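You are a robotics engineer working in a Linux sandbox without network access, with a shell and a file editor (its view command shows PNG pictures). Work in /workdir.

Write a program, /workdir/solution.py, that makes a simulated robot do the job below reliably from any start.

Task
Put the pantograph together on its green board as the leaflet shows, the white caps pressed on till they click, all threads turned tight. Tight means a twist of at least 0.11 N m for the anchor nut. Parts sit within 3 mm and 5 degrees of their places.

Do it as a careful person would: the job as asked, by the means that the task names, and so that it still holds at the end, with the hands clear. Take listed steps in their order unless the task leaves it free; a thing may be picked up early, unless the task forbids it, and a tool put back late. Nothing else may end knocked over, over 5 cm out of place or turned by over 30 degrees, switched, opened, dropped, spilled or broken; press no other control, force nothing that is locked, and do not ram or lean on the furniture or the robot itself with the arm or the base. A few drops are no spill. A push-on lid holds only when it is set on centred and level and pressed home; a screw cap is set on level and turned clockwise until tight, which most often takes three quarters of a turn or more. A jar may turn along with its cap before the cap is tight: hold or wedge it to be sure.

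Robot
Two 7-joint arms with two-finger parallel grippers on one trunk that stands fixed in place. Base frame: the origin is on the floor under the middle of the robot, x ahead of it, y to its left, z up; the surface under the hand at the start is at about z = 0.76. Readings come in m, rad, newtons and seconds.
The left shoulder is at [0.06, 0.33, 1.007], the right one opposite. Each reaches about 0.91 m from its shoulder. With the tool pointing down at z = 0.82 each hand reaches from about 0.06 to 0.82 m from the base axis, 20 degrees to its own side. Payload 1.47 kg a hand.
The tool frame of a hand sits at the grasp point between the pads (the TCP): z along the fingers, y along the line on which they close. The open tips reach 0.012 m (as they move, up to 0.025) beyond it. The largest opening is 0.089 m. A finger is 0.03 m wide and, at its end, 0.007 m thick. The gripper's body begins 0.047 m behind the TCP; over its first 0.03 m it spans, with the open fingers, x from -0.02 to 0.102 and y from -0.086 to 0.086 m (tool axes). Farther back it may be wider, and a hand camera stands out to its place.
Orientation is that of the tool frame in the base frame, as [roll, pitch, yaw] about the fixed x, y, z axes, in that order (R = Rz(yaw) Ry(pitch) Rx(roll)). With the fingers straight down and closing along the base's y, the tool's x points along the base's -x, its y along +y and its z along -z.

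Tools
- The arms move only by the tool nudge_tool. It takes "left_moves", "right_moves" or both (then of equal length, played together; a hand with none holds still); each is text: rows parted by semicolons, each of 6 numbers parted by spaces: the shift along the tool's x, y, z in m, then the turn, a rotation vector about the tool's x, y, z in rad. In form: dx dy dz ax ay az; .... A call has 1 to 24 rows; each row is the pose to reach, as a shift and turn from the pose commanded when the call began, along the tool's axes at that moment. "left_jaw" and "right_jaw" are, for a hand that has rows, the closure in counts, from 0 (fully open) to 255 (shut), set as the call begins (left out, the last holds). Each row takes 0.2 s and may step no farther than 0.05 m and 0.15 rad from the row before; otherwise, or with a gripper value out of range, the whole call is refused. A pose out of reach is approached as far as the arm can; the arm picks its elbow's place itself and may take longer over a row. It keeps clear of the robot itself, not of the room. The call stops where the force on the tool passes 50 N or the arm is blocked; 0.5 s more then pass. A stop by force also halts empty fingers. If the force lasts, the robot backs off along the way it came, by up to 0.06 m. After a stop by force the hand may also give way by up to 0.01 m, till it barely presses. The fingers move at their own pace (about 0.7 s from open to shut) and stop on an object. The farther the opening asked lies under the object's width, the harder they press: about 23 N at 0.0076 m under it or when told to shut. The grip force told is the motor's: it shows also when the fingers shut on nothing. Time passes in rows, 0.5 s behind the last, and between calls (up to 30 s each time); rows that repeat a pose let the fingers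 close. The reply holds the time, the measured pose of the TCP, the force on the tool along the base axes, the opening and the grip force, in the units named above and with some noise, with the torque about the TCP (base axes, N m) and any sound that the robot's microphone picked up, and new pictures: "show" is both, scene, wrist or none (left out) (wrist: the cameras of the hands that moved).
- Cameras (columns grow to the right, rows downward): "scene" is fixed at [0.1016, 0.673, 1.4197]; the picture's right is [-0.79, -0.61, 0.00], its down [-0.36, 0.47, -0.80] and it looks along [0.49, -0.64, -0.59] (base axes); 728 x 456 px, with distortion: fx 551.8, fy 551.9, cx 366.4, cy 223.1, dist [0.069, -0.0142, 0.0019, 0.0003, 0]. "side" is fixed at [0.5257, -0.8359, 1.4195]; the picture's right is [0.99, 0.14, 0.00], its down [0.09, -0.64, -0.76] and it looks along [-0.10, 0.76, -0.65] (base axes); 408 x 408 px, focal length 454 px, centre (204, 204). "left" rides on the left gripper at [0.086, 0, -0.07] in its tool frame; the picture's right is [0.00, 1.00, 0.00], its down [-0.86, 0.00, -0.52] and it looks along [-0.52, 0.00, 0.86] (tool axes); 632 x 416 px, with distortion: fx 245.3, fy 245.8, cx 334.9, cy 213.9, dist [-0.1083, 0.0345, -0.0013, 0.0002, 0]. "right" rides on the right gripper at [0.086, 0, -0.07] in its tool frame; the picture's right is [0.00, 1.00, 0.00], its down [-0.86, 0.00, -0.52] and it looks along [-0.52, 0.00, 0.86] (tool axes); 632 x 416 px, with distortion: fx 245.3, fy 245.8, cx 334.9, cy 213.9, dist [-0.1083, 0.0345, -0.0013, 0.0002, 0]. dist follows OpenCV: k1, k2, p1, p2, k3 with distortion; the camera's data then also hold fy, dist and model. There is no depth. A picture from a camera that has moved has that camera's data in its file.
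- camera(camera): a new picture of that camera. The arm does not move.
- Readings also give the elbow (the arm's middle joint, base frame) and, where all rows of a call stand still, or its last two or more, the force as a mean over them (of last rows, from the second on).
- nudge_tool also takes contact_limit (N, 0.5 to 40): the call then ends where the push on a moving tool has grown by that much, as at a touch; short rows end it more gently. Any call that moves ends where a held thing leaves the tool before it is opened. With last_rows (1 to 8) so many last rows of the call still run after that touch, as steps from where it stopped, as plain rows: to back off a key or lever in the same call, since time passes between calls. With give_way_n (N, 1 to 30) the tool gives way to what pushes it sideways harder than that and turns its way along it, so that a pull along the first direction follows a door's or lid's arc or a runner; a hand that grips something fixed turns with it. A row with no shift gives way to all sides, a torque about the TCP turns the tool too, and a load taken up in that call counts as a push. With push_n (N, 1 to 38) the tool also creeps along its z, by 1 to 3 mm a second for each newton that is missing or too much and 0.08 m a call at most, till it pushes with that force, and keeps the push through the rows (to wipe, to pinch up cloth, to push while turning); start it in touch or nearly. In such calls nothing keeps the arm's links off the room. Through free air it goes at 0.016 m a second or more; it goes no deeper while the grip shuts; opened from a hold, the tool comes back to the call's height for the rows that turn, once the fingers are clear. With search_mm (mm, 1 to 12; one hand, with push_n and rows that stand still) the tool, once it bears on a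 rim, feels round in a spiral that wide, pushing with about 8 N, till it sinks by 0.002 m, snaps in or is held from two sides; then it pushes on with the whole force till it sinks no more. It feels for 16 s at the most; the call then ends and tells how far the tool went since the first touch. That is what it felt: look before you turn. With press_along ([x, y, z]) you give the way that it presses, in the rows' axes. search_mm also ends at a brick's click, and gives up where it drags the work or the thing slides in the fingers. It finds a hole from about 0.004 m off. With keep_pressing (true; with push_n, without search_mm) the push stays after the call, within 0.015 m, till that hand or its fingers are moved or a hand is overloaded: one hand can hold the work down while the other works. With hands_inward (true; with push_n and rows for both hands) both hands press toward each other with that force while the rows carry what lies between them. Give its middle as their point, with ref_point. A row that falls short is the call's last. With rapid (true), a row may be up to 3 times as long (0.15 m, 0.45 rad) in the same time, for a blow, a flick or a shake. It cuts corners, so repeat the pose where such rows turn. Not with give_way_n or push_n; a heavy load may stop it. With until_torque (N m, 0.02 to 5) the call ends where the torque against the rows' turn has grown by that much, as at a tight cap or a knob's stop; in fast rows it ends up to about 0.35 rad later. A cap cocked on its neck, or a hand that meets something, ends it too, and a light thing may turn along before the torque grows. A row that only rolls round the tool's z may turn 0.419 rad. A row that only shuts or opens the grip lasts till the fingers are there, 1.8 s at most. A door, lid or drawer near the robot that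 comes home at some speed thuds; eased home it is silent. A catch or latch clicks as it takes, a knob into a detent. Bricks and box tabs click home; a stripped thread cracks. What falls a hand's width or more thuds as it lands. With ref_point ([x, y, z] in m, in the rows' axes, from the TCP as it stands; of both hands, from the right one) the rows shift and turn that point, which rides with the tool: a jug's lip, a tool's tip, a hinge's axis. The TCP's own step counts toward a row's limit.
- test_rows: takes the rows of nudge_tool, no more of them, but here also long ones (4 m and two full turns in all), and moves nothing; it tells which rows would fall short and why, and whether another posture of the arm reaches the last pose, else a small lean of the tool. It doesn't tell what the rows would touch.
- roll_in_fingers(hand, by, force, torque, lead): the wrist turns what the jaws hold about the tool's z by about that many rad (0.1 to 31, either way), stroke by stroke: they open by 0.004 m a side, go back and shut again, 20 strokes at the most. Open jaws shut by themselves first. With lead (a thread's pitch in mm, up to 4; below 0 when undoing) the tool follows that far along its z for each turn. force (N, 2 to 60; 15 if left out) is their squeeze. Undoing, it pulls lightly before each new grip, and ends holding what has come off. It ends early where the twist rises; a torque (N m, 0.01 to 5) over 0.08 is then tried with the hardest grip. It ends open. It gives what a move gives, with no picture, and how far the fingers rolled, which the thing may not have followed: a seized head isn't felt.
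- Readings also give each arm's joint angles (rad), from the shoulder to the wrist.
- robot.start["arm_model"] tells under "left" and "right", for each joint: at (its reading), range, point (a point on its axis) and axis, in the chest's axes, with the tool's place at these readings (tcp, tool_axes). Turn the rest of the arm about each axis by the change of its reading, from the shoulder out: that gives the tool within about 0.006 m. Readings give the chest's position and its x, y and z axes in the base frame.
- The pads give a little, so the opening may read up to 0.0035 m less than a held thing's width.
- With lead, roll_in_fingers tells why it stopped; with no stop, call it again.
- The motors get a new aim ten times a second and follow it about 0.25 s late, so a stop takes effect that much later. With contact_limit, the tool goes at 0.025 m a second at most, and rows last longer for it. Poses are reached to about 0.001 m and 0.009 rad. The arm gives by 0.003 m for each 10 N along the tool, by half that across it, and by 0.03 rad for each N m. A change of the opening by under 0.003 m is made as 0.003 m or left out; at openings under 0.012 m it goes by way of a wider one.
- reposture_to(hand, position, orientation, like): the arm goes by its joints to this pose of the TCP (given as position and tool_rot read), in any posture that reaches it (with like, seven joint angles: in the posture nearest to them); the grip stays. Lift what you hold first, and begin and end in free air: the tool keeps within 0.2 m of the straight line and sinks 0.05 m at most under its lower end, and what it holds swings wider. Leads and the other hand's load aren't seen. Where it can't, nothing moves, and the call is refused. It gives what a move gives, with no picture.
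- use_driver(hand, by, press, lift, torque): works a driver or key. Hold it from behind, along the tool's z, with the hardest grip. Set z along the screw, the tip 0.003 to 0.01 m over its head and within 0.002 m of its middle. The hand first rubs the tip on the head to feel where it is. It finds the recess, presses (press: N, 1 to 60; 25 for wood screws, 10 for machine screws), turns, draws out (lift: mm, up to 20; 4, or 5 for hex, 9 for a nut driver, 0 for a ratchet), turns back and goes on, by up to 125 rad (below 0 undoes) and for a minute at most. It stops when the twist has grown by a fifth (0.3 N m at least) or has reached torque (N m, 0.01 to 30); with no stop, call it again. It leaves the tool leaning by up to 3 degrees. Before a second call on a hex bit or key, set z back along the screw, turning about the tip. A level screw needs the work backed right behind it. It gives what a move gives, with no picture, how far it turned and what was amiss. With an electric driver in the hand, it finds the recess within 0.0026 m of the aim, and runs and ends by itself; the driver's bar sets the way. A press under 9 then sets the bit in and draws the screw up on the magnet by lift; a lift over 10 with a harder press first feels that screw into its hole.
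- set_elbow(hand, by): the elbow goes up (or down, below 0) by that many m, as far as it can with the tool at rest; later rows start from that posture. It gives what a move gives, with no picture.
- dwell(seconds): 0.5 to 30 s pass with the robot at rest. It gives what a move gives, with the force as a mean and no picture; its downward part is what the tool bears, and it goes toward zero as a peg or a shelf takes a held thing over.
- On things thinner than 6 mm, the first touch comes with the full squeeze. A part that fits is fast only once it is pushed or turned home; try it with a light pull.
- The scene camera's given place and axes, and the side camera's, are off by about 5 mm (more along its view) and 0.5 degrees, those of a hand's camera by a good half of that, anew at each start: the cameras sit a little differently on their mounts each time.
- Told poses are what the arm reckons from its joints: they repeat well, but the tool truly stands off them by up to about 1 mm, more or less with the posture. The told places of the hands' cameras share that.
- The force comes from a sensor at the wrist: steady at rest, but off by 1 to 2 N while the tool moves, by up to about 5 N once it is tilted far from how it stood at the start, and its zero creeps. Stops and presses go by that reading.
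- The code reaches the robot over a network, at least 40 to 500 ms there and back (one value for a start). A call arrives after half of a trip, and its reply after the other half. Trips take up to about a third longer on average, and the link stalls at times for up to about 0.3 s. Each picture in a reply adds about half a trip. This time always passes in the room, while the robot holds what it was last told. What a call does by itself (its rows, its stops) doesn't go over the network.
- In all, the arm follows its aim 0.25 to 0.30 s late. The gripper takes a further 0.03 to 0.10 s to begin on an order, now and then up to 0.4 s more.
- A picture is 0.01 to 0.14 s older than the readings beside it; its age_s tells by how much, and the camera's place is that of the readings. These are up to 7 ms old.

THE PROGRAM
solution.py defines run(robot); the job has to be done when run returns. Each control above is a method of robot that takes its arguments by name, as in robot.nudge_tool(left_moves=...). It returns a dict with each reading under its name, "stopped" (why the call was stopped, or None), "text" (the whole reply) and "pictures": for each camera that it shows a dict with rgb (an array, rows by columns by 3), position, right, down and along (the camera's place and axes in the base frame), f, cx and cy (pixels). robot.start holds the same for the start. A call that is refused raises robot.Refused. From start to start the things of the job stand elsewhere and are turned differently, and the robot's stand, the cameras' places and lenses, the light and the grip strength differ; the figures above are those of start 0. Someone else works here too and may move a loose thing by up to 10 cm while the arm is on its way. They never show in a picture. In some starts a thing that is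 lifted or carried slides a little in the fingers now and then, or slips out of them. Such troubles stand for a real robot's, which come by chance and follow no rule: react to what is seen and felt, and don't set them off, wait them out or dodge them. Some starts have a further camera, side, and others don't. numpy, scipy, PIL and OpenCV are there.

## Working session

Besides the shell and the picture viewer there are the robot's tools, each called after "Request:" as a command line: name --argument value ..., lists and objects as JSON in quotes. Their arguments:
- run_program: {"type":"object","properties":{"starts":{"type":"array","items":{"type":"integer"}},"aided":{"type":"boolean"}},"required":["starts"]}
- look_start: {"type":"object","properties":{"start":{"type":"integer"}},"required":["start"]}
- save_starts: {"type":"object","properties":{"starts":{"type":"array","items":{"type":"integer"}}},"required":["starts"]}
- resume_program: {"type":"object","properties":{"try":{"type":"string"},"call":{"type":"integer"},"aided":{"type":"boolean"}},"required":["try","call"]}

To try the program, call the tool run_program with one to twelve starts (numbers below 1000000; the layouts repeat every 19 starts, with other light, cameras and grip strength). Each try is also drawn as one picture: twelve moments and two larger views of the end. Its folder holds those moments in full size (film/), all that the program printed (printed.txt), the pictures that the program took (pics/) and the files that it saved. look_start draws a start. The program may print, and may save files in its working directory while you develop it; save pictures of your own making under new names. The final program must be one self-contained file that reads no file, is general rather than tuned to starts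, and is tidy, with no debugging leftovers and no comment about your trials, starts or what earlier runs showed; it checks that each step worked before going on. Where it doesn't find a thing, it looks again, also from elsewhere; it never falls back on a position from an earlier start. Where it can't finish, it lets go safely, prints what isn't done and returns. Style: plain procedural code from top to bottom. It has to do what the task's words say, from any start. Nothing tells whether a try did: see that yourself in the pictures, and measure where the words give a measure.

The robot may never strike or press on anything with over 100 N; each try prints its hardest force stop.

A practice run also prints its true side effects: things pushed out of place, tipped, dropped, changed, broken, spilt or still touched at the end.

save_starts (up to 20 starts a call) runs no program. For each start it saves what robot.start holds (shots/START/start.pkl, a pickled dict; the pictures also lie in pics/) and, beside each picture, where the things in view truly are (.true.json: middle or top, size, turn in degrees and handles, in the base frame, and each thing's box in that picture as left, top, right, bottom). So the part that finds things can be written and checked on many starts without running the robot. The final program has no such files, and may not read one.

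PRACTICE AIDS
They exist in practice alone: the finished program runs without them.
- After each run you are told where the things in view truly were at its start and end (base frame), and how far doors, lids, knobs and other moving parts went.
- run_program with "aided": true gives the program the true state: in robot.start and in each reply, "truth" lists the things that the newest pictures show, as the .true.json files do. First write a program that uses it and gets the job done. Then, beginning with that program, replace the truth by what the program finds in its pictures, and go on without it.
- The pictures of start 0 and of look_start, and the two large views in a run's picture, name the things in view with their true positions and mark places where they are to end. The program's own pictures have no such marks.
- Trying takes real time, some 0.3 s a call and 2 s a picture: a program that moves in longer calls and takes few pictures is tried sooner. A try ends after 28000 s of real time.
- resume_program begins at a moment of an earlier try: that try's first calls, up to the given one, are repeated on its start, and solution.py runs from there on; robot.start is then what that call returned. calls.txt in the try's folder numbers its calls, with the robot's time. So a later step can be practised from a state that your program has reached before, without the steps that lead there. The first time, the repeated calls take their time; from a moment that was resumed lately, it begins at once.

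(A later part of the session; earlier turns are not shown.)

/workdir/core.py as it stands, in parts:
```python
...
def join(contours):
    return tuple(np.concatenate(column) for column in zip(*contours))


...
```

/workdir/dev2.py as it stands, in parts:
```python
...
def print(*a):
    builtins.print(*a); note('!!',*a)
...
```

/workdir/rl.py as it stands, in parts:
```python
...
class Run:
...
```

Request:
run_program --starts '[76,77,78,79,80,81,82,83]' --aided true

```text
start 76: the program ran to its end; ended at 1491 s after 376 calls; force stops 0; side effects: none; picture: runs/037_start76/film.png
truly, at the start (base frame, m): setting board middle [0.588, -0.025, 0.778], turned -91.0 degrees; pivot foot middle [0.654, -0.432, 0.778], turned 52.0 degrees; pivot foot middle [0.555, -0.394, 0.782], turned -88.0 degrees; pivot foot middle [0.563, -0.325, 0.782], turned 92.0 degrees; tracer foot middle [0.695, -0.282, 0.782], turned 74.0 degrees; long arm middle [0.579, 0.363, 0.776], turned -1.0 degrees; long arm middle [0.577, 0.313, 0.776], turned -1.0 degrees; short arm middle [0.576, 0.263, 0.776], turned -1.0 degrees; short arm middle [0.575, 0.213, 0.776], turned -1.0 degrees; lead holder middle [0.624, -0.274, 0.773], turned 8.0 degrees; ring weight middle [0.596, -0.377, 0.771], turned 175.0 degrees; pivot cap middle [0.592, -0.212, 0.77], turned 93.0 degrees; pivot cap middle [0.448, -0.304, 0.772], turned 22.0 degrees; pivot cap middle [0.535, -0.261, 0.772], turned 90.0 degrees; pivot cap middle [0.484, -0.347, 0.772], turned 89.0 degrees; anchor nut middle [0.54, -0.209, 0.77], turned -1.0 degrees
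truly, at the end (base frame, m): setting board middle [0.587, -0.025, 0.778], turned -91.0 degrees; pivot foot middle [0.588, -0.09, 0.783], turned 163.0 degrees; pivot foot middle [0.67, -0.027, 0.783], turned 66.0 degrees; pivot foot middle [0.591, 0.04, 0.783], turned 126.0 degrees; tracer foot middle [0.51, -0.024, 0.783], turned 93.0 degrees; long arm middle [0.589, -0.09, 0.788], turned 38.0 degrees; long arm middle [0.591, 0.04, 0.783], turned -41.0 degrees; short arm middle [0.551, 0.008, 0.788], turned 38.0 degrees; short arm middle [0.549, -0.057, 0.783], turned -40.0 degrees; lead holder middle [0.507, -0.153, 0.798], turned -92.0 degrees; ring weight middle [0.507, -0.153, 0.813], turned -160.0 degrees; pivot cap middle [0.51, -0.024, 0.799], turned -161.0 degrees; pivot cap middle [0.67, -0.027, 0.798], turned 79.0 degrees; pivot cap middle [0.592, 0.04, 0.799], turned 109.0 degrees; pivot cap middle [0.588, -0.09, 0.798], turned 77.0 degrees; anchor nut middle [0.513, 0.106, 0.792], turned -28.0 degrees
The pantograph is put together.
cpu 101 wall 828 sim 1491.0 pictures 199 calls 376

start 77: the program ran to its end; ended at 1377 s after 362 calls; force stops 0; side effects: none; picture: runs/037_start77/film.png
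truly, at the start (base frame, m): setting board middle [0.581, -0.076, 0.778], turned -90.0 degrees; pivot foot middle [0.636, -0.338, 0.782], turned 151.0 degrees; pivot foot middle [0.459, -0.443, 0.782], turned -30.0 degrees; pivot foot middle [0.542, -0.439, 0.782], turned 18.0 degrees; tracer foot middle [0.68, -0.412, 0.782], turned 171.0 degrees; long arm middle [0.569, 0.308, 0.776], turned 3.0 degrees; long arm middle [0.572, 0.258, 0.776], turned 3.0 degrees; short arm middle [0.574, 0.208, 0.776], turned 3.0 degrees; short arm middle [0.576, 0.158, 0.776], turned 3.0 degrees; lead holder middle [0.433, -0.317, 0.771], turned -82.0 degrees; ring weight middle [0.584, -0.293, 0.771], turned -168.0 degrees; pivot cap middle [0.511, -0.328, 0.772], turned 162.0 degrees; pivot cap middle [0.581, -0.482, 0.766], turned -101.0 degrees; pivot cap middle [0.705, -0.31, 0.772], turned -30.0 degrees; pivot cap middle [0.458, -0.264, 0.77], turned -145.0 degrees; anchor nut middle [0.58, -0.401, 0.772], turned 179.0 degrees
truly, at the end (base frame, m): setting board middle [0.581, -0.076, 0.778], turned -90.0 degrees; pivot foot middle [0.664, -0.075, 0.783], turned 111.0 degrees; pivot foot middle [0.584, -0.011, 0.783], turned 14.0 degrees; pivot foot middle [0.584, -0.141, 0.783], turned 44.0 degrees; tracer foot middle [0.503, -0.076, 0.783], turned -149.0 degrees; long arm middle [0.583, -0.141, 0.788], turned -141.0 degrees; long arm middle [0.583, -0.011, 0.783], turned -39.0 degrees; short arm middle [0.543, -0.044, 0.788], turned 39.0 degrees; short arm middle [0.544, -0.109, 0.783], turned -39.0 degrees; lead holder middle [0.504, -0.206, 0.798], turned 93.0 degrees; ring weight middle [0.504, -0.206, 0.813], turned -155.0 degrees; pivot cap middle [0.584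, -0.011, 0.798], turned 133.0 degrees; pivot cap middle [0.584, -0.141, 0.798], turned -3.0 degrees; pivot cap middle [0.664, -0.075, 0.798], turned 26.0 degrees; pivot cap middle [0.504, -0.076, 0.799], turned 155.0 degrees; parts board middle [0.575, -0.37, 0.773], turned -90.0 degrees
The pantograph is put together.
cpu 121 wall 770 sim 1376.5 pictures 196 calls 362

start 78: the program ran to its end; ended at 1440 s after 385 calls; force stops 0; side effects: none; picture: runs/037_start78/film.png
truly, at the start (base frame, m): setting board middle [0.495, -0.027, 0.778], turned -88.0 degrees; pivot foot middle [0.461, -0.225, 0.782], turned 120.0 degrees; pivot foot middle [0.508, -0.228, 0.782], turned 116.0 degrees; pivot foot middle [0.525, -0.287, 0.782], turned 57.0 degrees; tracer foot middle [0.608, -0.251, 0.782], turned 149.0 degrees; long arm middle [0.531, 0.351, 0.776], turned -2.0 degrees; long arm middle [0.529, 0.301, 0.776], turned -2.0 degrees; short arm middle [0.527, 0.251, 0.776], turned -2.0 degrees; short arm middle [0.525, 0.201, 0.776], turned -2.0 degrees; lead holder middle [0.64, -0.412, 0.773], turned -108.0 degrees; ring weight middle [0.562, -0.355, 0.771], turned -84.0 degrees; pivot cap middle [0.42, -0.433, 0.766], turned 158.0 degrees; pivot cap middle [0.405, -0.29, 0.772], turned 94.0 degrees; pivot cap middle [0.568, -0.416, 0.772], turned 12.0 degrees; pivot cap middle [0.412, -0.235, 0.772], turned -155.0 degrees; anchor nut middle [0.444, -0.389, 0.772], turned -128.0 degrees
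truly, at the end (base frame, m): setting board middle [0.495, -0.027, 0.778], turned -88.0 degrees; pivot foot middle [0.5, -0.092, 0.783], turned 128.0 degrees; pivot foot middle [0.578, -0.025, 0.783], turned 131.0 degrees; pivot foot middle [0.496, 0.038, 0.783], turned 102.0 degrees; tracer foot middle [0.418, -0.029, 0.783], turned 176.0 degrees; long arm middle [0.499, -0.092, 0.788], turned 41.0 degrees; long arm middle [0.497, 0.038, 0.783], turned -37.0 degrees; short arm middle [0.457, 0.004, 0.788], turned 40.0 degrees; short arm middle [0.459, -0.061, 0.783], turned -37.0 degrees; lead holder middle [0.422, -0.159, 0.798], turned 116.0 degrees; ring weight middle [0.422, -0.16, 0.813], turned -57.0 degrees; pivot cap middle [0.418, -0.029, 0.798], turned -66.0 degrees; pivot cap middle [0.496, 0.038, 0.798], turned 136.0 degrees; pivot cap middle [0.5, -0.092, 0.798], turned 52.0 degrees; pivot cap middle [0.578, -0.025, 0.798], turned -143.0 degrees; anchor nut middle [0.414, 0.101, 0.792], turned -66.0 degrees
cap right: a cap has moved
The pantograph is put together.
cpu 139 wall 826 sim 1439.8 pictures 216 calls 385

start 79: the program ran to its end; ended at 1710 s after 419 calls; force stops 0; side effects: none; picture: runs/037_start79/film.png
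truly, at the start (base frame, m): setting board middle [0.58, -0.08, 0.778], turned -90.0 degrees; pivot foot middle [0.597, -0.483, 0.776], turned 166.0 degrees; pivot foot middle [0.519, -0.484, 0.776], turned -126.0 degrees; pivot foot middle [0.429, -0.352, 0.779], turned -94.0 degrees; tracer foot middle [0.567, -0.328, 0.782], turned 115.0 degrees; long arm middle [0.57, 0.301, 0.776], turned 4.0 degrees; long arm middle [0.574, 0.251, 0.776], turned 4.0 degrees; short arm middle [0.578, 0.202, 0.776], turned 4.0 degrees; short arm middle [0.582, 0.152, 0.776], turned 4.0 degrees; lead holder middle [0.584, -0.376, 0.773], turned 63.0 degrees; ring weight middle [0.678, -0.437, 0.771], turned 112.0 degrees; pivot cap middle [0.652, -0.312, 0.772], turned 112.0 degrees; pivot cap middle [0.441, -0.438, 0.772], turned -138.0 degrees; pivot cap middle [0.459, -0.29, 0.772], turned 120.0 degrees; pivot cap middle [0.533, -0.403, 0.772], turned -13.0 degrees; anchor nut middle [0.529, -0.263, 0.769], turned -119.0 degrees
truly, at the end (base frame, m): setting board middle [0.579, -0.08, 0.778], turned -90.0 degrees; pivot foot middle [0.583, -0.145, 0.783], turned -156.0 degrees; pivot foot middle [0.662, -0.079, 0.783], turned 162.0 degrees; pivot foot middle [0.582, -0.015, 0.783], turned -65.0 degrees; tracer foot middle [0.502, -0.08, 0.783], turned -154.0 degrees; long arm middle [0.583, -0.144, 0.788], turned 39.0 degrees; long arm middle [0.582, -0.015, 0.783], turned -39.0 degrees; short arm middle [0.542, -0.113, 0.783], turned -39.0 degrees; short arm middle [0.542, -0.048, 0.788], turned 40.0 degrees; lead holder middle [0.503, -0.21, 0.798], turned 71.0 degrees; ring weight middle [0.503, -0.21, 0.813], turned 128.0 degrees; pivot cap middle [0.582,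 -0.015, 0.799], turned 140.0 degrees; pivot cap middle [0.583, -0.145, 0.798], turned -101.0 degrees; pivot cap middle [0.662, -0.079, 0.798], turned -159.0 degrees; pivot cap middle [0.502, -0.08, 0.798], turned 22.0 degrees; anchor nut middle [0.502, 0.05, 0.792], turned -50.0 degrees
foot left: a part slipped out of the right hand
The pantograph is put together.
cpu 152 wall 965 sim 1710.2 pictures 226 calls 419

start 80: the program ran to its end; ended at 1259 s after 342 calls; force stops 0; side effects: none; picture: runs/037_start80/film.png
truly, at the start (base frame, m): setting board middle [0.654, 0.027, 0.778], turned -89.0 degrees; pivot foot middle [0.768, -0.268, 0.782], turned -100.0 degrees; pivot foot middle [0.528, -0.266, 0.778], turned 120.0 degrees; pivot foot middle [0.611, -0.173, 0.782], turned -141.0 degrees; tracer foot middle [0.753, -0.314, 0.782], turned 104.0 degrees; long arm middle [0.651, 0.394, 0.776], turned 0.0 degrees; long arm middle [0.651, 0.344, 0.776], turned 0.0 degrees; short arm middle [0.651, 0.294, 0.776], turned 0.0 degrees; short arm middle [0.651, 0.244, 0.776], turned 0.0 degrees; lead holder middle [0.566, -0.329, 0.773], turned 34.0 degrees; ring weight middle [0.801, -0.208, 0.771], turned 61.0 degrees; pivot cap middle [0.631, -0.363, 0.772], turned 1.0 degrees; pivot cap middle [0.558, -0.182, 0.772], turned 162.0 degrees; pivot cap middle [0.645, -0.217, 0.772], turned -96.0 degrees; pivot cap middle [0.709, -0.189, 0.772], turned -137.0 degrees; anchor nut middle [0.694, -0.251, 0.772], turned -100.0 degrees
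truly, at the end (base frame, m): setting board middle [0.654, 0.026, 0.778], turned -89.0 degrees; pivot foot middle [0.737, 0.028, 0.783], turned -71.0 degrees; pivot foot middle [0.656, 0.092, 0.783], turned 143.0 degrees; pivot foot middle [0.658, -0.039, 0.783], turned -123.0 degrees; tracer foot middle [0.577, 0.024, 0.783], turned 137.0 degrees; long arm middle [0.658, -0.039, 0.788], turned 40.0 degrees; long arm middle [0.655, 0.092, 0.783], turned -38.0 degrees; short arm middle [0.618, -0.007, 0.783], turned -38.0 degrees; short arm middle [0.616, 0.058, 0.788], turned 40.0 degrees; lead holder middle [0.58, -0.105, 0.798], turned 154.0 degrees; ring weight middle [0.58, -0.105, 0.813], turned 76.0 degrees; pivot cap middle [0.577, 0.024, 0.798], turned 28.0 degrees; pivot cap middle [0.656, 0.092, 0.798], turned 161.0 degrees; pivot cap middle [0.658, -0.038, 0.799], turned -75.0 degrees; pivot cap middle [0.737, 0.028, 0.798], turned -124.0 degrees; anchor nut middle [0.575, 0.155, 0.792], turned -81.0 degrees
The pantograph is put together.
cpu 84 wall 701 sim 1258.9 pictures 189 calls 342

start 81: the program ran to its end; ended at 1528 s after 388 calls; force stops 0; side effects: none; picture: runs/037_start81/film.png
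truly, at the start (base frame, m): setting board middle [0.676, -0.02, 0.778], turned -91.0 degrees; pivot foot middle [0.683, -0.245, 0.782], turned 121.0 degrees; pivot foot middle [0.694, -0.394, 0.782], turned -47.0 degrees; pivot foot middle [0.835, -0.292, 0.771], turned -90.0 degrees; tracer foot middle [0.552, -0.416, 0.782], turned 57.0 degrees; long arm middle [0.665, 0.35, 0.776], turned 5.0 degrees; long arm middle [0.669, 0.3, 0.776], turned 5.0 degrees; short arm middle [0.673, 0.251, 0.776], turned 5.0 degrees; short arm middle [0.677, 0.201, 0.776], turned 5.0 degrees; lead holder middle [0.77, -0.343, 0.773], turned -105.0 degrees; ring weight middle [0.673, -0.335, 0.771], turned -14.0 degrees; pivot cap middle [0.82, -0.21, 0.766], turned -119.0 degrees; pivot cap middle [0.619, -0.352, 0.772], turned 97.0 degrees; pivot cap middle [0.787, -0.39, 0.772], turned -147.0 degrees; pivot cap middle [0.558, -0.359, 0.772], turned -102.0 degrees; anchor nut middle [0.581, -0.287, 0.772], turned -175.0 degrees
truly, at the end (base frame, m): setting board middle [0.676, -0.019, 0.778], turned -91.0 degrees; pivot foot middle [0.68, 0.046, 0.783], turned 141.0 degrees; pivot foot middle [0.759, -0.02, 0.783], turned -4.0 degrees; pivot foot middle [0.679, -0.084, 0.783], turned -83.0 degrees; tracer foot middle [0.599, -0.018, 0.783], turned 96.0 degrees; long arm middle [0.679, -0.083, 0.788], turned -142.0 degrees; long arm middle [0.68, 0.046, 0.783], turned -39.0 degrees; short arm middle [0.638, -0.051, 0.783], turned -39.0 degrees; short arm middle [0.639, 0.013, 0.788], turned 38.0 degrees; lead holder middle [0.598, -0.147, 0.798], turned -80.0 degrees; ring weight middle [0.598, -0.147, 0.813], turned -6.0 degrees; pivot cap middle [0.68, 0.046, 0.799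], turned -103.0 degrees; pivot cap middle [0.599, -0.018, 0.798], turned 170.0 degrees; pivot cap middle [0.759, -0.02, 0.798], turned -117.0 degrees; pivot cap middle [0.679, -0.084, 0.798], turned -76.0 degrees; anchor nut middle [0.6, 0.112, 0.792], turned -69.0 degrees
The pantograph is put together.
cpu 157 wall 924 sim 1527.4 pictures 206 calls 388

start 82: the program ran to its end; ended at 1412 s after 374 calls; force stops 0; side effects: none; picture: runs/037_start82/film.png
truly, at the start (base frame, m): setting board middle [0.534, 0.022, 0.778], turned -94.0 degrees; pivot foot middle [0.566, -0.225, 0.782], turned -91.0 degrees; pivot foot middle [0.445, -0.207, 0.782], turned 34.0 degrees; pivot foot middle [0.622, -0.366, 0.782], turned -74.0 degrees; tracer foot middle [0.466, -0.323, 0.782], turned -130.0 degrees; long arm middle [0.511, 0.405, 0.776], turned 0.0 degrees; long arm middle [0.51, 0.355, 0.776], turned 0.0 degrees; short arm middle [0.51, 0.305, 0.776], turned 0.0 degrees; short arm middle [0.51, 0.255, 0.776], turned 0.0 degrees; lead holder middle [0.584, -0.341, 0.773], turned -24.0 degrees; ring weight middle [0.396, -0.315, 0.771], turned 80.0 degrees; pivot cap middle [0.526, -0.252, 0.772], turned 113.0 degrees; pivot cap middle [0.392, -0.237, 0.772], turned 55.0 degrees; pivot cap middle [0.671, -0.253, 0.766], turned 169.0 degrees; pivot cap middle [0.565, -0.175, 0.772], turned 28.0 degrees; anchor nut middle [0.494, -0.207, 0.772], turned -172.0 degrees
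truly, at the end (base frame, m): setting board middle [0.535, 0.021, 0.778], turned -94.0 degrees; pivot foot middle [0.542, 0.086, 0.783], turned -62.0 degrees; pivot foot middle [0.533, -0.044, 0.783], turned 42.0 degrees; pivot foot middle [0.617, 0.016, 0.783], turned 94.0 degrees; tracer foot middle [0.458, 0.027, 0.783], turned -88.0 degrees; long arm middle [0.533, -0.044, 0.788], turned 36.0 degrees; long arm middle [0.542, 0.086, 0.783], turned -43.0 degrees; short arm middle [0.5, 0.056, 0.788], turned 35.0 degrees; short arm middle [0.495, -0.009, 0.783], turned -43.0 degrees; lead holder middle [0.449, -0.103, 0.798], turned 55.0 degrees; ring weight middle [0.45, -0.103, 0.813], turned 104.0 degrees; pivot cap middle [0.533, -0.044, 0.799], turned 134.0 degrees; pivot cap middle [0.542, 0.086, 0.798], turned 75.0 degrees; pivot cap middle [0.458, 0.027, 0.798], turned -130.0 degrees; pivot cap middle [0.617, 0.016, 0.798], turned 49.0 degrees; anchor nut middle [0.467, 0.157, 0.792], turned -146.0 degrees
foot right: a foot is not where it was seen
The pantograph is put together.
cpu 92 wall 805 sim 1412.1 pictures 206 calls 374

start 83: the program crashed; ended at 936 s after 233 calls; force stops 0; side effects: none; picture: runs/037_start83/film.png
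truly, at the start (base frame, m): setting board middle [0.575, -0.071, 0.778], turned -92.0 degrees; pivot foot middle [0.442, -0.366, 0.782], turned 56.0 degrees; pivot foot middle [0.53, -0.439, 0.782], turned -178.0 degrees; pivot foot middle [0.489, -0.41, 0.782], turned -178.0 degrees; tracer foot middle [0.639, -0.483, 0.778], turned -79.0 degrees; long arm middle [0.575, 0.285, 0.776], turned 0.0 degrees; long arm middle [0.575, 0.235, 0.776], turned 0.0 degrees; short arm middle [0.575, 0.185, 0.776], turned 0.0 degrees; short arm middle [0.575, 0.135, 0.776], turned 0.0 degrees; lead holder middle [0.59, -0.307, 0.773], turned 27.0 degrees; ring weight middle [0.54, -0.35, 0.771], turned 107.0 degrees; pivot cap middle [0.55, -0.306, 0.772], turned -108.0 degrees; pivot cap middle [0.722, -0.346, 0.766], turned -56.0 degrees; pivot cap middle [0.689, -0.478, 0.769], turned 67.0 degrees; pivot cap middle [0.629, -0.279, 0.772], turned 32.0 degrees; anchor nut middle [0.663, -0.373, 0.772], turned 58.0 degrees
truly, at the end (base frame, m): setting board middle [0.575, -0.071, 0.778], turned -92.0 degrees; pivot foot middle [0.581, -0.006, 0.783], turned 89.0 degrees; pivot foot middle [0.578, -0.134, 0.785], turned -178.0 degrees; pivot foot middle [0.658, -0.074, 0.783], turned 121.0 degrees; tracer foot middle [0.639, -0.483, 0.778], turned -79.0 degrees; long arm middle [0.575, 0.285, 0.776], turned 0.0 degrees; long arm middle [0.575, 0.235, 0.776], turned 0.0 degrees; short arm middle [0.575, 0.185, 0.776], turned 0.0 degrees; short arm middle [0.575, 0.135, 0.776], turned 0.0 degrees; lead holder middle [0.59, -0.307, 0.773], turned 27.0 degrees; ring weight middle [0.54, -0.35, 0.771], turned 107.0 degrees; pivot cap middle [0.55, -0.306, 0.772], turned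 -108.0 degrees; pivot cap middle [0.722, -0.346, 0.766], turned -56.0 degrees; pivot cap middle [0.689, -0.478, 0.769], turned 67.0 degrees; pivot cap middle [0.629, -0.279, 0.772], turned 32.0 degrees; anchor nut middle [0.663, -0.373, 0.772], turned 58.0 degrees
foot top: a part slipped out of the right hand
foot right: a part slipped out of the right hand
foot right: a foot is not where it was seen
foot right: a foot is not where it was seen
foot right: a foot is not where it was seen
foot right: a foot is not where it was seen
cpu 136 wall 544 sim 935.5 pictures 169 calls 233
Traceback (most recent call last):
  File "solution.py", line 1992, in run
    _run(Proxy(robot))
    ~~~~^^^^^^^^^^^^^^
  File "solution.py", line 1944, in run
    if not carry_out(step):
           ~~~~~~~~~^^^^^^
  File "solution.py", line 1910, in carry_out
    survey()
    ~~~~~~^^
  File "solution.py", line 2004, in survey
    if len(SETBACKS)>6: raise SystemError('too many surveys')
                        ^^^^^^^^^^^^^^^^^^^^^^^^^^^^^^^^^^^^^
SystemError: too many surveys
```

```bash
cd /workdir; python3 st.py 37; grep -A9 "PLAN cap" runs/037_start76/notes.txt | grep -c .; grep "pushed\|^check cap\|PLAN cap\|touch" runs/037_start76/notes.txt | sed -n '/PLAN cap left/,/check cap tracer/p' | cut -c1-140
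```

```text
76 fle:1 fto:1 SD fri:1(-1.2 -0.2 -0.8 e0.65 c0.67) ftr:1 a1:1 a2:1 a3:1 a4:1 P9 cle:1(0.3 -0.3 1.3 e0.80 c0.86) P16 cto:1 P16 cri:1 SD P9 ctr:1(0.1 0.2 1.4 e0.80 c0.81) SD r r r R R nut:1 hol:1 rin:1
77 fle:1 fto:1 fri:1 ftr:1 a1:1 a2:1 a3:1 a4:1 P16 cle:1 P16 cto:1 P16 cri:1 SD P9 ctr:1(0.3 0.3 1.6 e0.80 c0.81) r r r R R nut:1 SD hol:1 rin:1
78 fle:1 fto:1 fri:1 ftr:1 a1:1 a2:1 a3:1 a4:1 P16 cle:1 P16 cto:1 !a cap has moved! cri:0(-0.3 0.2 -0.7 e0.24 c0.00) P16 cri:1 P16 ctr:3 r r r R R nut:1 SD hol:1 rin:1
79 SD !a part slipped out of the ri! fle:0(-0.1 -0.3 -1.0 e0.22 c0.00) fle:1 fto:1 fri:1 ftr:1 a1:1 a2:1 a3:1 a4:1 P9 cle:1(0.3 -0.1 1.6 e0.81 c0.88) P23 cto:1 P16 cri:1 P16 ctr:1 SD r r r R R nut:2 SD hol:1 rin:1
80 SD fle:1 fto:1 fri:1 ftr:1 a1:1 a2:1 a3:1 a4:1 P16 cle:1 P16 cto:1 P9 cri:1 P16 ctr:1 r r r R R nut:1 hol:1 rin:1
81 fle:1 fto:1 SD SD fri:1 ftr:1 a1:1 a2:1 SD a3:1 a4:1 P9 cle:1(0.1 0.3 1.5 e0.78 c0.88) P16 cto:1 P16 cri:1 P16 ctr:1 r r r R R nut:1 SD hol:1 rin:1
82 fle:1 fto:1 !a foot is not where it was s! fri:1 ftr:1 a1:1 a2:1 a3:1 a4:1(-0.0 0.2 -1.3 e0.73 c0.85) P16 cle:2 P16 cto:1 P9 cri:1(-0.1 -0.2 1.4 e0.79 c0.83) P16 ctr:2 r r r R R nut:2 hol:1 rin:1
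83 fle:1 !a part slipped out of the ri! fto:0(1.1 0.2 -7.2 e0.34 c0.00) fto:1 !a part slipped out of the ri! fri:0(0.5 -1.1 2.5 e0.40 c0.71) !a foot is not where it was s! fri:0(0.8 -1.0 2.3 e0.37 c0.70) !a foot is not where it was s! fri:0(1.3 -0.8 2.2 e0.35 c0.67) !a foot is not where it was s! fri:0(1.0 -0.7 2.1 e0.35 c0.67) !a foot is not where it was s!
43
PLAN cap left right 0.28 [0.0 0.0 19.5] 0.00 30.00 0.00 728.10 #120 c195
   touch [0.3 -0.4 1.1] [-0.1 0.0 0.4] #124 c202
   pushed 9 [592.8 39.8 829.8] [-0.6 -0.7 9.0] True #124 c207
   pushed 2 [591.8 38.8 830.1] [0.9 0.9 2.2] True #124 c208
check cap left [[0.3 -0.3 1.3] [0.3 -0.3 1.3]] 1.50 0.80 0.86 #127 c212
PLAN cap top right 0.29 [0.0 0.0 19.5] 0.00 60.00 0.00 796.80 #130 c215
   touch [0.6 -0.3 0.4] [-0.3 -0.1 2.4] #134 c222
   pushed 9 [671.2 -27.0 829.5] [-1.2 -0.8 8.2] False #134 c227
   pushed 16 [671.2 -27.5 828.4] [-2.3 -0.5 15.2] True #134 c228
   pushed 9 [669.9 -27.8 828.5] [1.0 0.7 8.5] True #134 c229
   pushed 2 [668.9 -28.3 829.4] [1.2 0.7 2.2] True #134 c230
check cap top [[0.2 -0.1 -0.1] [0.2 -0.1 -0.1]] 1.27 0.82 0.86 #137 c234
PLAN cap right right 0.39 [9.5 0.0 19.5] 0.00 30.00 0.00 873.10 #140 c238
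   touch [0.7 0.8 0.4] [-0.6 0.1 0.9] #144 c245
   pushed 9 [589.2 -90.6 829.4] [-1.0 -0.8 8.5] False #144 c250
   pushed 16 [588.7 -90.9 828.3] [-0.9 -0.5 14.9] True #144 c251
   pushed 9 [588.3 -91.2 828.5] [0.4 0.1 9.4] True #144 c252
   pushed 2 [586.9 -91.7 829.2] [1.3 -0.3 2.7] True #144 c253
check cap right [[0.2 -0.2 0.2] [0.2 -0.2 0.2]] 1.16 0.77 0.83 #147 c257
PLAN cap tracer right 0.28 [0.0 0.0 19.5] 0.00 30.00 0.00 993.00 #155 c274
   touch [0.5 -0.1 1.3] [0.1 0.0 0.4] #159 c281
   pushed 9 [510.9 -22.8 829.7] [-0.1 -0.1 6.9] True #159 c286
   pushed 2 [509.8 -23.8 830.1] [0.5 0.5 2.2] True #159 c287
check cap tracer [[0.1 0.2 1.4] [0.1 0.2 1.4]] 1.85 0.80 0.81 #162 c291
```

```bash
cd /workdir; sed -n '/PLAN foot top/,$p' runs/037_start83/notes.txt | grep -v "  arm\|blobs" | cut -c1-420 | head -70
```

```text
PLAN foot top right 0.96 [0.0 0.0 25.9] 10.00 30.00 0.00 245.80 #45 c63
hover foot [0.0 0.1 -0.1] 0.68 #46 c65
gripped foot [-0.0 -0.0 1.1] 0.68 21.60 27.6 #47 c67
!! foot top: a part slipped out of the right hand #47 c69
survey board 0.90 [0.575 -0.071 0.772] #63 c89
  found [[short [0.575 0.184 0.777] 1.42 1] [long [0.575 0.235 0.777] 1.41 2] [long [0.575 0.285 0.777] 1.35 1] [short [0.575 0.134 0.776] 1.34 0] [cap [0.629 -0.28 0.773] 1.07 2] [cap [0.55 -0.307 0.773] 1.06 0] [tracer [0.638 -0.481 0.77] 1.06 15] [ring [0.539 -0.351 0.772] 1.06 2] [cap [0.721 -0.347 0.767] 1.02 3] [holder [0.59 -0.309 0.774] 1.02 87] [nut [0.662 -0.374 0.776] 0.99 2] [foot [0.488 -0.411 0.774] 0.9
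   board 0.77 0.10 [-0.5 -1.5 0.4] [-2.1 2.6 0.0] #66 c94
check foot top [[1.1 0.2 -7.2] [1.1 0.2 -7.2]] 3.82 0.34 0.00 #66 c94
inspect foot 0.87 [0.489 -0.411 0.774] 0.58 [0.15 0.13 0.13] #69 c98
   level -1.54 #69 c98
PLAN foot top right 1.02 [0.0 0.0 25.9] 10.00 0.00 0.10 384.70 #69 c98
hover foot [-0.2 -0.1 -0.0] 0.72 #70 c99
gripped foot [-0.3 -0.0 0.5] 0.72 21.90 27.6 #71 c101
   board 0.91 0.15 [0.3 0.2 -0.3] [-0.7 -0.7 -2.1] #72 c104
   in hand [-0.1 0.0 -0.1] [-0.2 -20.6 0.2] 0.54 #72 c104
   board 0.89 0.14 [0.1 -0.0 -0.0] [-0.1 0.3 0.2] #73 c105
   in hand [-0.0 0.0 -0.0] [-0.4 -21.6 0.2] 0.44 #73 c105
   touch [0.1 0.1 -0.4] [-0.2 0.0 0.2] #73 c106
   board 0.79 0.10 [-0.3 -0.0 0.2] [0.8 0.7 2.1] #76 c111
check foot top [[0.4 -0.4 0.4] [0.4 -0.4 0.4]] 2.35 0.59 0.73 #76 c111
inspect foot 0.90 [0.637 -0.139 0.78] 0.30 [0.13 0.13 0.13] #79 c115
   level -0.66 #79 c115
PLAN foot right right 0.59 [0.0 0.0 22.9] 0.00 15.00 0.35 445.80 #79 c115
hover foot [-0.3 -0.3 -0.2] 0.67 #80 c116
gripped foot [-0.2 -0.0 0.2] 0.67 21.60 27.9 #81 c118
!! foot right: a part slipped out of the right hand #81 c120
survey board 0.87 [0.575 -0.071 0.772] #97 c140
  found [[short [0.575 0.134 0.777] 1.46 2] [short [0.575 0.184 0.778] 1.43 2] [long [0.575 0.234 0.777] 1.40 1] [long [0.575 0.285 0.777] 1.34 1] [cap [0.549 -0.307 0.773] 1.14 0] [nut [0.662 -0.374 0.775] 1.12 1] [cap [0.629 -0.28 0.773] 1.09 0] [cap [0.688 -0.479 0.77] 1.07 22] [cap [0.722 -0.347 0.767] 1.06 1] [ring [0.54 -0.351 0.772] 1.04 0] [holder [0.59 -0.309 0.773] 1.04 96] [foot [0.575 -0.137 0.777] 0.96 1
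   board 0.82 0.07 [0.0 -0.6 0.5] [-3.0 0.3 2.7] #100 c144
check foot right [[0.5 -1.1 2.5] [0.5 -1.1 2.5]] 8.65 0.40 0.71 #100 c144
inspect foot 0.68 False False [0.13 0.11 0.13] #103 c148
!! foot right: a foot is not where it was seen #103 c148
survey board 0.87 [0.575 -0.071 0.772] #119 c168
  found [[short [0.575 0.184 0.777] 1.48 2] [long [0.575 0.235 0.777] 1.41 2] [long [0.575 0.284 0.777] 1.36 1] [short [0.575 0.134 0.777] 1.34 1] [cap [0.629 -0.281 0.773] 1.12 1] [cap [0.55 -0.307 0.773] 1.11 0] [ring [0.539 -0.351 0.772] 1.07 2] [cap [0.722 -0.347 0.767] 1.06 1] [nut [0.662 -0.374 0.775] 1.06 1] [tracer [0.638 -0.481 0.771] 1.03 16] [holder [0.59 -0.309 0.773] 1.01 93] [cap [0.688 -0.479 0.771] 0.
   board 0.83 0.07 [-0.2 -0.5 0.5] [-3.6 1.2 3.4] #122 c172
check foot right [[0.8 -1.0 2.3] [0.8 -1.0 2.3]] 5.92 0.37 0.70 #122 c172
inspect foot 0.67 False False [0.13 0.11 0.13] #125 c176
!! foot right: a foot is not where it was seen #125 c176
survey board 0.89 [0.575 -0.071 0.772] #141 c196
  found [[short [0.575 0.185 0.777] 1.44 0] [short [0.575 0.135 0.777] 1.41 1] [long [0.575 0.235 0.777] 1.40 2] [long [0.575 0.285 0.777] 1.34 3] [cap [0.629 -0.281 0.773] 1.16 1] [cap [0.55 -0.308 0.773] 1.15 0] [nut [0.662 -0.375 0.776] 1.04 2] [holder [0.59 -0.309 0.774] 1.02 95] [ring [0.539 -0.352 0.772] 1.02 1] [cap [0.721 -0.347 0.768] 1.00 4] [cap [0.688 -0.479 0.771] 0.93 7] [tracer [0.638 -0.481 0.772] 0.9
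   board 0.73 0.08 [-0.4 -0.3 0.5] [-2.8 -0.0 3.6] #144 c200
check foot right [[1.3 -0.8 2.2] [1.3 -0.8 2.2]] 3.25 0.35 0.67 #144 c200
inspect foot 0.70 False False [0.13 0.11 0.13] #147 c204
!! foot right: a foot is not where it was seen #147 c204
survey board 0.86 [0.575 -0.071 0.772] #163 c224
  found [[short [0.575 0.184 0.777] 1.45 0] [short [0.575 0.134 0.777] 1.44 1] [long [0.575 0.234 0.777] 1.38 1] [long [0.575 0.285 0.777] 1.35 4] [cap [0.549 -0.307 0.773] 1.21 1] [cap [0.629 -0.281 0.773] 1.21 0] [nut [0.662 -0.375 0.775] 1.17 0] [cap [0.722 -0.347 0.767] 1.12 0] [ring [0.539 -0.351 0.772] 1.06 1] [holder [0.59 -0.308 0.773] 1.06 93] [tracer [0.638 -0.481 0.771] 1.05 15] [cap [0.688 -0.48 0.769] 0.
   board 0.84 0.07 [-0.0 -0.5 0.6] [-3.4 0.8 3.6] #166 c228
check foot right [[1.0 -0.7 2.1] [1.0 -0.7 2.1]] 3.73 0.35 0.67 #166 c228
inspect foot 0.68 False False [0.13 0.11 0.13] #169 c232
!! foot right: a foot is not where it was seen #169 c232
!! cpu 136 wall 544 sim 935.50 pictures 169 calls 233 #169 c233
```

```bash
cd /workdir; python3 - <<'EOF'
from rl import *
for s in range(76,83):
    R=Run(37,s)
    for i,(n,a,r,aim) in enumerate(R.CALLS):
        if a.get('push_n')==9 and R.CALLS[i-1][1].get('contact_limit'):
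            h='left' if 'left_moves' in a else 'right'
            t=R.CALLS[i-1][2]; p=R.CALLS[i-2][2]
            print(s,i,h[0],'touch',t.get('heard'),round(t[h+'_position'][2]*1000,1),t[h+'_wrist_force'],t[h+'_ft_torque'],t['stopped'][:18],'| 9:',r.get('heard'),round(r[h+'_position'][2]*1000,1),'rot',r[h+'_tool_rot'][:2])
EOF
```

```text
76 206 r touch None 830.1 [0.0, 0.2, 1.0] [-0.02, -0.02, 0.0] stopped in row 15  | 9: None 829.8 rot [3.141, -0.007]
76 226 r touch None 829.9 [-0.5, -0.2, 0.7] [0.0, -0.03, 0.01] stopped in row 16  | 9: None 829.5 rot [3.14, -0.006]
76 249 r touch None 830.0 [-0.2, -0.1, 0.6] [0.01, -0.01, 0.02] stopped in row 15  | 9: None 829.4 rot [3.142, -0.007]
76 285 r touch None 830.1 [-0.5, -0.5, 0.5] [0.03, -0.04, 0.01] stopped in row 15  | 9: None 829.7 rot [-3.141, -0.002]
77 194 r touch None 830.3 [0.1, -0.1, 1.1] [-0.01, 0.02, 0.01] stopped in row 16  | 9: None 829.8 rot [-3.138, -0.007]
77 217 r touch None 830.3 [0.0, 0.0, 0.9] [-0.02, 0.03, 0.01] stopped in row 16  | 9: None 829.8 rot [3.135, -0.009]
77 241 r touch None 830.4 [0.2, -0.1, 0.8] [-0.01, 0.04, 0.01] stopped in row 16  | 9: None 829.9 rot [-3.14, -0.007]
77 276 r touch None 830.3 [0.3, 0.1, 0.7] [-0.04, 0.04, 0.01] stopped in row 15  | 9: None 829.9 rot [3.138, -0.005]
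78 196 r touch None 830.3 [0.0, 0.5, 1.0] [-0.05, 0.0, -0.01] stopped in row 16  | 9: None 829.7 rot [3.138, -0.003]
78 219 r touch None 830.3 [0.0, 0.4, 0.8] [-0.07, 0.01, 0.0] stopped in row 14  | 9: None 829.9 rot [-3.142, -0.002]
78 268 r touch None 830.2 [0.2, 0.6, 0.8] [-0.11, 0.09, 0.0] stopped in row 14  | 9: None 829.7 rot [3.138, -0.003]
78 301 r touch None 830.3 [0.0, 0.3, 0.7] [-0.07, 0.05, 0.0] stopped in row 16  | 9: None 829.8 rot [3.136, -0.005]
79 238 r touch None 829.3 [-0.4, 0.0, 1.1] [-0.01, -0.04, 0.0] stopped in row 16  | 9: None 829.0 rot [-3.14, -0.004]
79 259 r touch None 829.5 [-0.3, 0.2, 1.4] [-0.03, 0.01, 0.01] stopped in row 16  | 9: None 828.9 rot [3.133, 0.002]
79 285 r touch None 829.5 [-0.4, 0.4, 0.8] [-0.07, -0.03, 0.01] stopped in row 16  | 9: None 829.0 rot [3.142, -0.007]
79 308 r touch None 829.7 [-0.5, -0.1, 0.8] [-0.01, -0.02, 0.01] stopped in row 16  | 9: None 829.2 rot [3.14, -0.005]
80 205 l touch None 830.9 [-0.1, 0.0, 1.4] [0.02, 0.03, 0.01] stopped in row 15  | 9: None 830.7 rot [-3.138, -0.089]
80 229 r touch None 833.5 [-0.8, 0.0, 0.6] [-0.03, -0.09, -0.04] stopped in row 15  | 9: None 833.0 rot [3.138, -0.269]
80 252 r touch None 830.3 [-0.9, 0.2, 0.4] [-0.02, -0.09, -0.01] stopped in row 15  | 9: None 830.0 rot [3.14, -0.005]
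80 274 r touch None 830.3 [-0.9, 0.3, 0.7] [-0.04, -0.09, -0.01] stopped in row 16  | 9: None 829.7 rot [3.14, -0.007]
81 238 r touch None 833.8 [0.4, 0.1, 0.5] [-0.03, 0.09, 0.01] stopped in row 15  | 9: None 833.7 rot [-3.138, -0.354]
81 258 r touch None 833.1 [0.3, 0.2, 0.4] [-0.02, 0.05, 0.01] stopped in row 15  | 9: None 832.7 rot [3.138, -0.267]
81 281 r touch None 830.0 [0.5, 0.1, 0.4] [0.0, 0.1, 0.0] stopped in row 16  | 9: None 829.5 rot [-3.14, -0.007]
81 304 r touch None 830.0 [0.4, 0.3, 0.6] [-0.06, 0.09, 0.02] stopped in row 16  | 9: None 829.5 rot [3.138, 0.0]
82 226 r touch None 829.7 [-0.3, 0.7, 0.6] [-0.12, -0.05, 0.01] stopped in row 15  | 9: None 829.2 rot [3.14, -0.011]
82 249 r touch None 829.8 [0.1, 0.4, 0.6] [-0.1, 0.05, 0.01] stopped in row 17  | 9: None 829.3 rot [3.14, -0.007]
82 272 r touch snap 829.9 [-0.1, 0.1, 0.3] [-0.02, -0.01, 0.01] stopped in row 15  | 9: None 829.6 rot [-3.142, 0.002]
82 297 r touch None 829.8 [0.3, 0.2, 0.0] [-0.08, 0.05, 0.01] stopped in row 16  | 9: None 829.4 rot [3.14, -0.009]
```

```bash
cd /workdir; python3 - <<'EOF'
from rl import *
for s in range(76,83):
    R=Run(37,s)
    for i,(n,a,r,aim) in enumerate(R.CALLS):
        if r.get('heard') and not a.get('push_n',0)>10:
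            for j in range(i-2,i+2):
                n,a,r,aim=R.CALLS[j]; h='left' if 'left_moves' in a else 'right'
                print(s,j+1,r.get('heard'),{k:v for k,v in a.items() if 'moves' not in k},np.round(np.array(r[h+'_position'])*1000,1),r[h+'_wrist_force'],r[h+'_grip_width'],(r['stopped'] or '')[:18])
            print()
EOF
```

```text
76 201 None {'show': 'wrist'} [592.9  39.  830. ] [0.0, 0.4, 0.1] 0.0177 
76 202 None {'contact_limit': 3} [592.5  39.2 817.8] [-0.1, 0.4, 0.5] 0.0177 stopped in row 8 (
76 203 snap {'right_jaw': 175} [592.5  39.2 817.9] [0.1, 0.2, -0.1] 0.0279 
76 204 None {} [592.2  39.3 847.9] [-0.1, 0.3, 0.2] 0.0279 

76 280 None {'show': 'wrist'} [511.  -24.2 832. ] [-0.3, -0.1, 0.1] 0.0177 
76 281 None {'contact_limit': 3} [511.2 -23.7 819.1] [-0.2, -0.1, 0.5] 0.0177 stopped in row 9 (
76 282 snap {'right_jaw': 175} [511.2 -23.7 819.1] [-0.3, -0.4, -0.2] 0.0279 
76 283 None {} [511.1 -23.8 848.6] [-0.1, -0.4, -0.3] 0.0279 

77 271 None {'show': 'wrist'} [504.2 -76.1 831.6] [0.2, 0.0, 0.0] 0.0176 
77 272 None {'contact_limit': 3} [504.3 -76.3 818.2] [0.2, 0.1, 0.8] 0.0176 stopped in row 10 
77 273 snap {'right_jaw': 176} [504.3 -76.3 818.2] [0.3, 0.2, -0.2] 0.028 
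77 274 None {} [504.3 -76.2 847.9] [0.1, 0.2, -0.4] 0.028 

79 233 None {'show': 'wrist'} [583.5 -15.2 829.7] [-0.2, -0.5, 0.5] 0.0175 
79 234 None {'contact_limit': 3} [583.7 -15.1 816.8] [-0.7, -0.1, 1.1] 0.0175 stopped in row 9 (
79 235 snap {'right_jaw': 176} [583.7 -15.  816.8] [-0.4, 0.1, 0.3] 0.0276 
79 236 None {} [583.6 -15.3 846. ] [-0.3, 0.2, -0.3] 0.0276 

80 247 None {'show': 'wrist'} [658.9 -36.7 831.7] [-0.8, 0.4, 0.0] 0.0177 
80 248 None {'contact_limit': 3} [659.  -36.4 818.8] [-1.1, 0.0, 0.7] 0.0177 stopped in row 9 (
80 249 snap {'right_jaw': 175} [659.  -36.4 818.8] [-0.8, 0.2, -0.1] 0.0276 
80 250 None {} [659.  -36.7 849.1] [-0.8, 0.3, -0.2] 0.0276 

81 233 None {'contact_limit': 3} [683.3  47.6 828.4] [0.2, 0.1, 0.5] 0.018 stopped in row 7 (
81 234 None {'push_n': 3.5, 'give_way_n': 1, 'press_along': [np.float64(-0.33631385120421625), np.float64(0.00338337410824964), np.float64(0.9417438857076968)]} [682.5  47.2 822.7] [0.2, 0.1, 3.2] 0.018 
81 235 snap {'right_jaw': 175} [682.1  46.8 820.3] [0.5, 0.3, -0.2] 0.0281 
81 236 None {} [681.8  47.  850.8] [0.8, 0.5, -0.4] 0.0281 

82 270 None {} [533.1 -42.  848. ] [-0.1, 0.1, -0.6] 0.0277 
82 271 None {'right_jaw': 255} [532.4 -43.3 841.9] [-0.2, -0.2, -0.7] 0.0 
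82 272 snap {'contact_limit': 3} [532.8 -43.3 829.9] [-0.1, 0.1, 0.3] 0.0 stopped in row 15 
82 273 None {'push_n': 9, 'give_way_n': 1, 'press_along': [np.float64(-0.002999995500002024), np.float64(-0.0004073445658840056), np.float64(0.9999954170382)]} [533.  -43.  829.6] [-0.4, -0.1, 6.7] 0.0 
```

```bash
cd /workdir; cat > solution.py <<'EOF'
import numpy as np
def show(tag,r):
    t=[l for l in r['text'].split('\n') if l.startswith(('heard','stopped'))]
    print(tag,r['time_s'],np.round(np.array(r['right_position'])*1000,1),r['right_wrist_force'],r['right_ft_torque'],r['right_grip_width'],[x[:60] for x in t])
    if 'truth' in r and r.get('pictures'): print('   ',[(t['name'],t['foot_top_z']) for t in r['truth'] if abs(t['centre'][0]-0.591)<0.006 and abs(t['centre'][1]-0.04)<0.006])
def run(robot):
    show('start',robot.start)
    still=';'.join(['0 0 0 0 0 0']*6)
    for f in (9,16,23,30,36,23,16,9,2):
        r=robot.nudge_tool(right_moves=still,push_n=f,give_way_n=1); show('push %d'%f,r)
    r=robot.nudge_tool(right_moves='0 0 -0.02 0 0 0;0 0 -0.02 0 0 0;0 0 -0.02 0 0 0'); show('up',r)
    r=robot.nudge_tool(right_moves=still,right_jaw=160,show='wrist'); show('open',r)
    r=robot.nudge_tool(right_moves=';'.join('0 0 %.4f 0 0 0'%(0.004*k) for k in range(1,9)),contact_limit=4); show('down',r)
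    r=robot.nudge_tool(right_moves=still,right_jaw=255,show='wrist'); show('grip',r)
    for k in range(6):
        r=robot.nudge_tool(right_moves='0 0 -0.0005 0 0 0;0 0 -0.001 0 0 0;0 0 -0.001 0 0 0;0 0 -0.001 0 0 0',show='wrist'); show('pull',r)
EOF
```

```text
(no output)
```

Request:
resume_program --try "037_start76" --call 206 --aided true

```text
start 76: the program ran to its end; ended at 802 s after 19 calls; force stops 0; side effects: pantograph cap2 is still touched; pantograph short0 is still touched; picture: runs/038_start76/film.png
truly, at the start (base frame, m): setting board middle [0.588, -0.025, 0.778], turned -91.0 degrees; pivot foot middle [0.654, -0.432, 0.778], turned 52.0 degrees; pivot foot middle [0.555, -0.394, 0.782], turned -88.0 degrees; pivot foot middle [0.563, -0.325, 0.782], turned 92.0 degrees; tracer foot middle [0.695, -0.282, 0.782], turned 74.0 degrees; long arm middle [0.579, 0.363, 0.776], turned -1.0 degrees; long arm middle [0.577, 0.313, 0.776], turned -1.0 degrees; short arm middle [0.576, 0.263, 0.776], turned -1.0 degrees; short arm middle [0.575, 0.213, 0.776], turned -1.0 degrees; lead holder middle [0.624, -0.274, 0.773], turned 8.0 degrees; ring weight middle [0.596, -0.377, 0.771], turned 175.0 degrees; pivot cap middle [0.592, -0.212, 0.77], turned 93.0 degrees; pivot cap middle [0.448, -0.304, 0.772], turned 22.0 degrees; pivot cap middle [0.535, -0.261, 0.772], turned 90.0 degrees; pivot cap middle [0.484, -0.347, 0.772], turned 89.0 degrees; anchor nut middle [0.54, -0.209, 0.77], turned -1.0 degrees
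truly, at the end (base frame, m): setting board middle [0.588, -0.025, 0.778], turned -91.0 degrees; pivot foot middle [0.589, -0.09, 0.783], turned 163.0 degrees; pivot foot middle [0.67, -0.027, 0.783], turned 65.0 degrees; pivot foot middle [0.592, 0.039, 0.789], turned 126.0 degrees; tracer foot middle [0.51, -0.024, 0.783], turned 93.0 degrees; long arm middle [0.589, -0.09, 0.791], turned 38.0 degrees; long arm middle [0.592, 0.039, 0.789], turned -41.0 degrees; short arm middle [0.551, 0.008, 0.794], turned 38.0 degrees; short arm middle [0.55, -0.057, 0.783], turned -40.0 degrees; lead holder middle [0.616, -0.275, 0.773], turned 8.0 degrees; ring weight middle [0.596, -0.377, 0.771], turned 175.0 degrees; pivot cap middle [0.592, -0.213, 0.77], turned 93.0 degrees; pivot cap middle [0.448, -0.304, 0.772], turned 22.0 degrees; pivot cap middle [0.593, 0.039, 0.805], turned 109.0 degrees; pivot cap middle [0.484, -0.347, 0.772], turned 89.0 degrees; anchor nut middle [0.54, -0.209, 0.77], turned -1.0 degrees
start 763.9 [592.8  39.6 830.1] [0.0, 0.2, 1.0] [-0.02, -0.02, 0.0] 0.0 ['stopped in row 15 (right hand): the force on the tool change']
push 9 765.9 [592.9  39.8 829.8] [-1.3, -0.8, 9.1] [-0.11, 0.02, 0.0] 0.0 []
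push 16 768.0 [593.3  39.9 829.6] [-1.8, -1.2, 15.8] [-0.08, 0.02, 0.01] 0.0 []
push 23 770.0 [592.9  39.5 829.4] [-1.4, -0.9, 22.8] [-0.02, 0.04, 0.01] 0.0 []
push 30 772.0 [592.8  39.4 829.3] [-1.7, -0.9, 29.6] [-0.06, 0.0, 0.01] 0.0 []
push 36 774.0 [592.8  39.2 829.2] [-1.1, -0.7, 35.5] [0.02, -0.01, 0.01] 0.0 []
push 23 776.0 [592.   38.7 829.4] [0.8, 0.6, 24.4] [0.01, -0.07, 0.0] 0.0 []
push 16 778.0 [591.7  38.5 829.6] [1.3, 1.4, 16.2] [0.08, -0.13, 0.01] 0.0 []
push 9 780.0 [591.6  38.6 829.7] [0.6, 0.7, 9.8] [0.04, -0.1, 0.01] 0.0 []
push 2 782.0 [591.1  38.  830.6] [0.9, 1.0, 3.1] [0.05, -0.07, 0.01] 0.0 []
up 783.5 [589.7  36.9 848.4] [-0.1, -0.1, 0.0] [0.02, -0.03, 0.01] 0.0 []
open 785.9 [589.7  36.9 848.3] [-0.2, 0.0, 0.4] [0.01, -0.03, 0.0] 0.0326 []
    [('pivot foot', [0.767, 0.799]), ('long arm', [0.781, 0.786]), ('pivot cap', [0.793, 0.806])]
down 788.5 [589.8  36.6 815.5] [-0.6, 0.2, 0.4] [-0.02, -0.09, 0.01] 0.0326 []
grip 790.7 [589.9  36.7 815.9] [-0.2, 0.1, 0.1] [0.02, -0.04, 0.01] 0.0177 []
    [('pivot foot', [0.767, 0.799]), ('long arm', [0.781, 0.786]), ('pivot cap', [0.793, 0.806])]
pull 792.5 [590.3  36.8 816.9] [-0.4, 0.1, 0.3] [0.02, -0.05, 0.01] 0.0177 []
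    [('pivot foot', [0.768, 0.8]), ('long arm', [0.781, 0.787]), ('pivot cap', [0.794, 0.807])]
pull 794.2 [590.2  36.8 817.8] [-0.6, 0.1, -0.2] [0.0, -0.09, 0.0] 0.0177 []
    [('pivot foot', [0.769, 0.801]), ('long arm', [0.782, 0.788]), ('pivot cap', [0.794, 0.808])]
pull 796.0 [590.2  37.1 818.6] [-0.5, -0.2, -0.3] [0.04, -0.07, 0.01] 0.0177 []
    [('pivot foot', [0.77, 0.802]), ('long arm', [0.783, 0.789]), ('pivot cap', [0.795, 0.808])]
pull 797.8 [590.2  36.8 820.2] [-0.3, -0.3, -0.8] [0.05, -0.04, 0.0] 0.0177 []
    [('pivot foot', [0.771, 0.803]), ('long arm', [0.785, 0.791]), ('pivot cap', [0.797, 0.81])]
pull 799.5 [590.3  36.9 820.9] [-0.4, -0.3, -0.5] [0.06, -0.06, 0.01] 0.0177 []
    [('pivot foot', [0.772, 0.804]), ('long arm', [0.785, 0.792]), ('pivot cap', [0.798, 0.811])]
pull 801.2 [590.4  36.9 821.8] [-0.4, -0.4, -0.4] [0.06, -0.06, 0.01] 0.0177 []
    [('pivot foot', [0.773, 0.805]), ('long arm', [0.786, 0.792]), ('pivot cap', [0.798, 0.812])]
```

```bash
cd /workdir; cat > solution.py <<'EOF'
import numpy as np
from scipy.spatial.transform import Rotation
def show(tag,r):
    t=[l for l in r['text'].split('\n') if l.startswith(('heard','stopped'))]
    print(tag,r['time_s'],np.round(np.array(r['right_position'])*1000,1),r['right_wrist_force'],r['right_ft_torque'],r['right_grip_width'],[x[:60] for x in t])
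def run(robot):
    r=robot.start; show('start',r)
    R=Rotation.from_euler('xyz',r['right_tool_rot']).as_matrix(); d=np.array(r['right_position'])-[0.06,-0.33,1.007]; d/=np.linalg.norm(d)
    up=np.array([0,0,1])-d[2]*d; up/=np.linalg.norm(up); v=-up@R
    def rows(ds): return ';'.join('%.5f %.5f %.5f 0 0 0'%tuple(v*x) for x in ds)
    for k in range(8):
        r=robot.nudge_tool(right_moves=rows([0.001,0.002,0.003,0.003,0.003])); show('down',r)
        if r['right_wrist_force'][2]>24: break
    r=robot.nudge_tool(right_moves=rows(-0.003*np.arange(1,k+2))); show('back',r)
EOF
```

```text
(no output)
```

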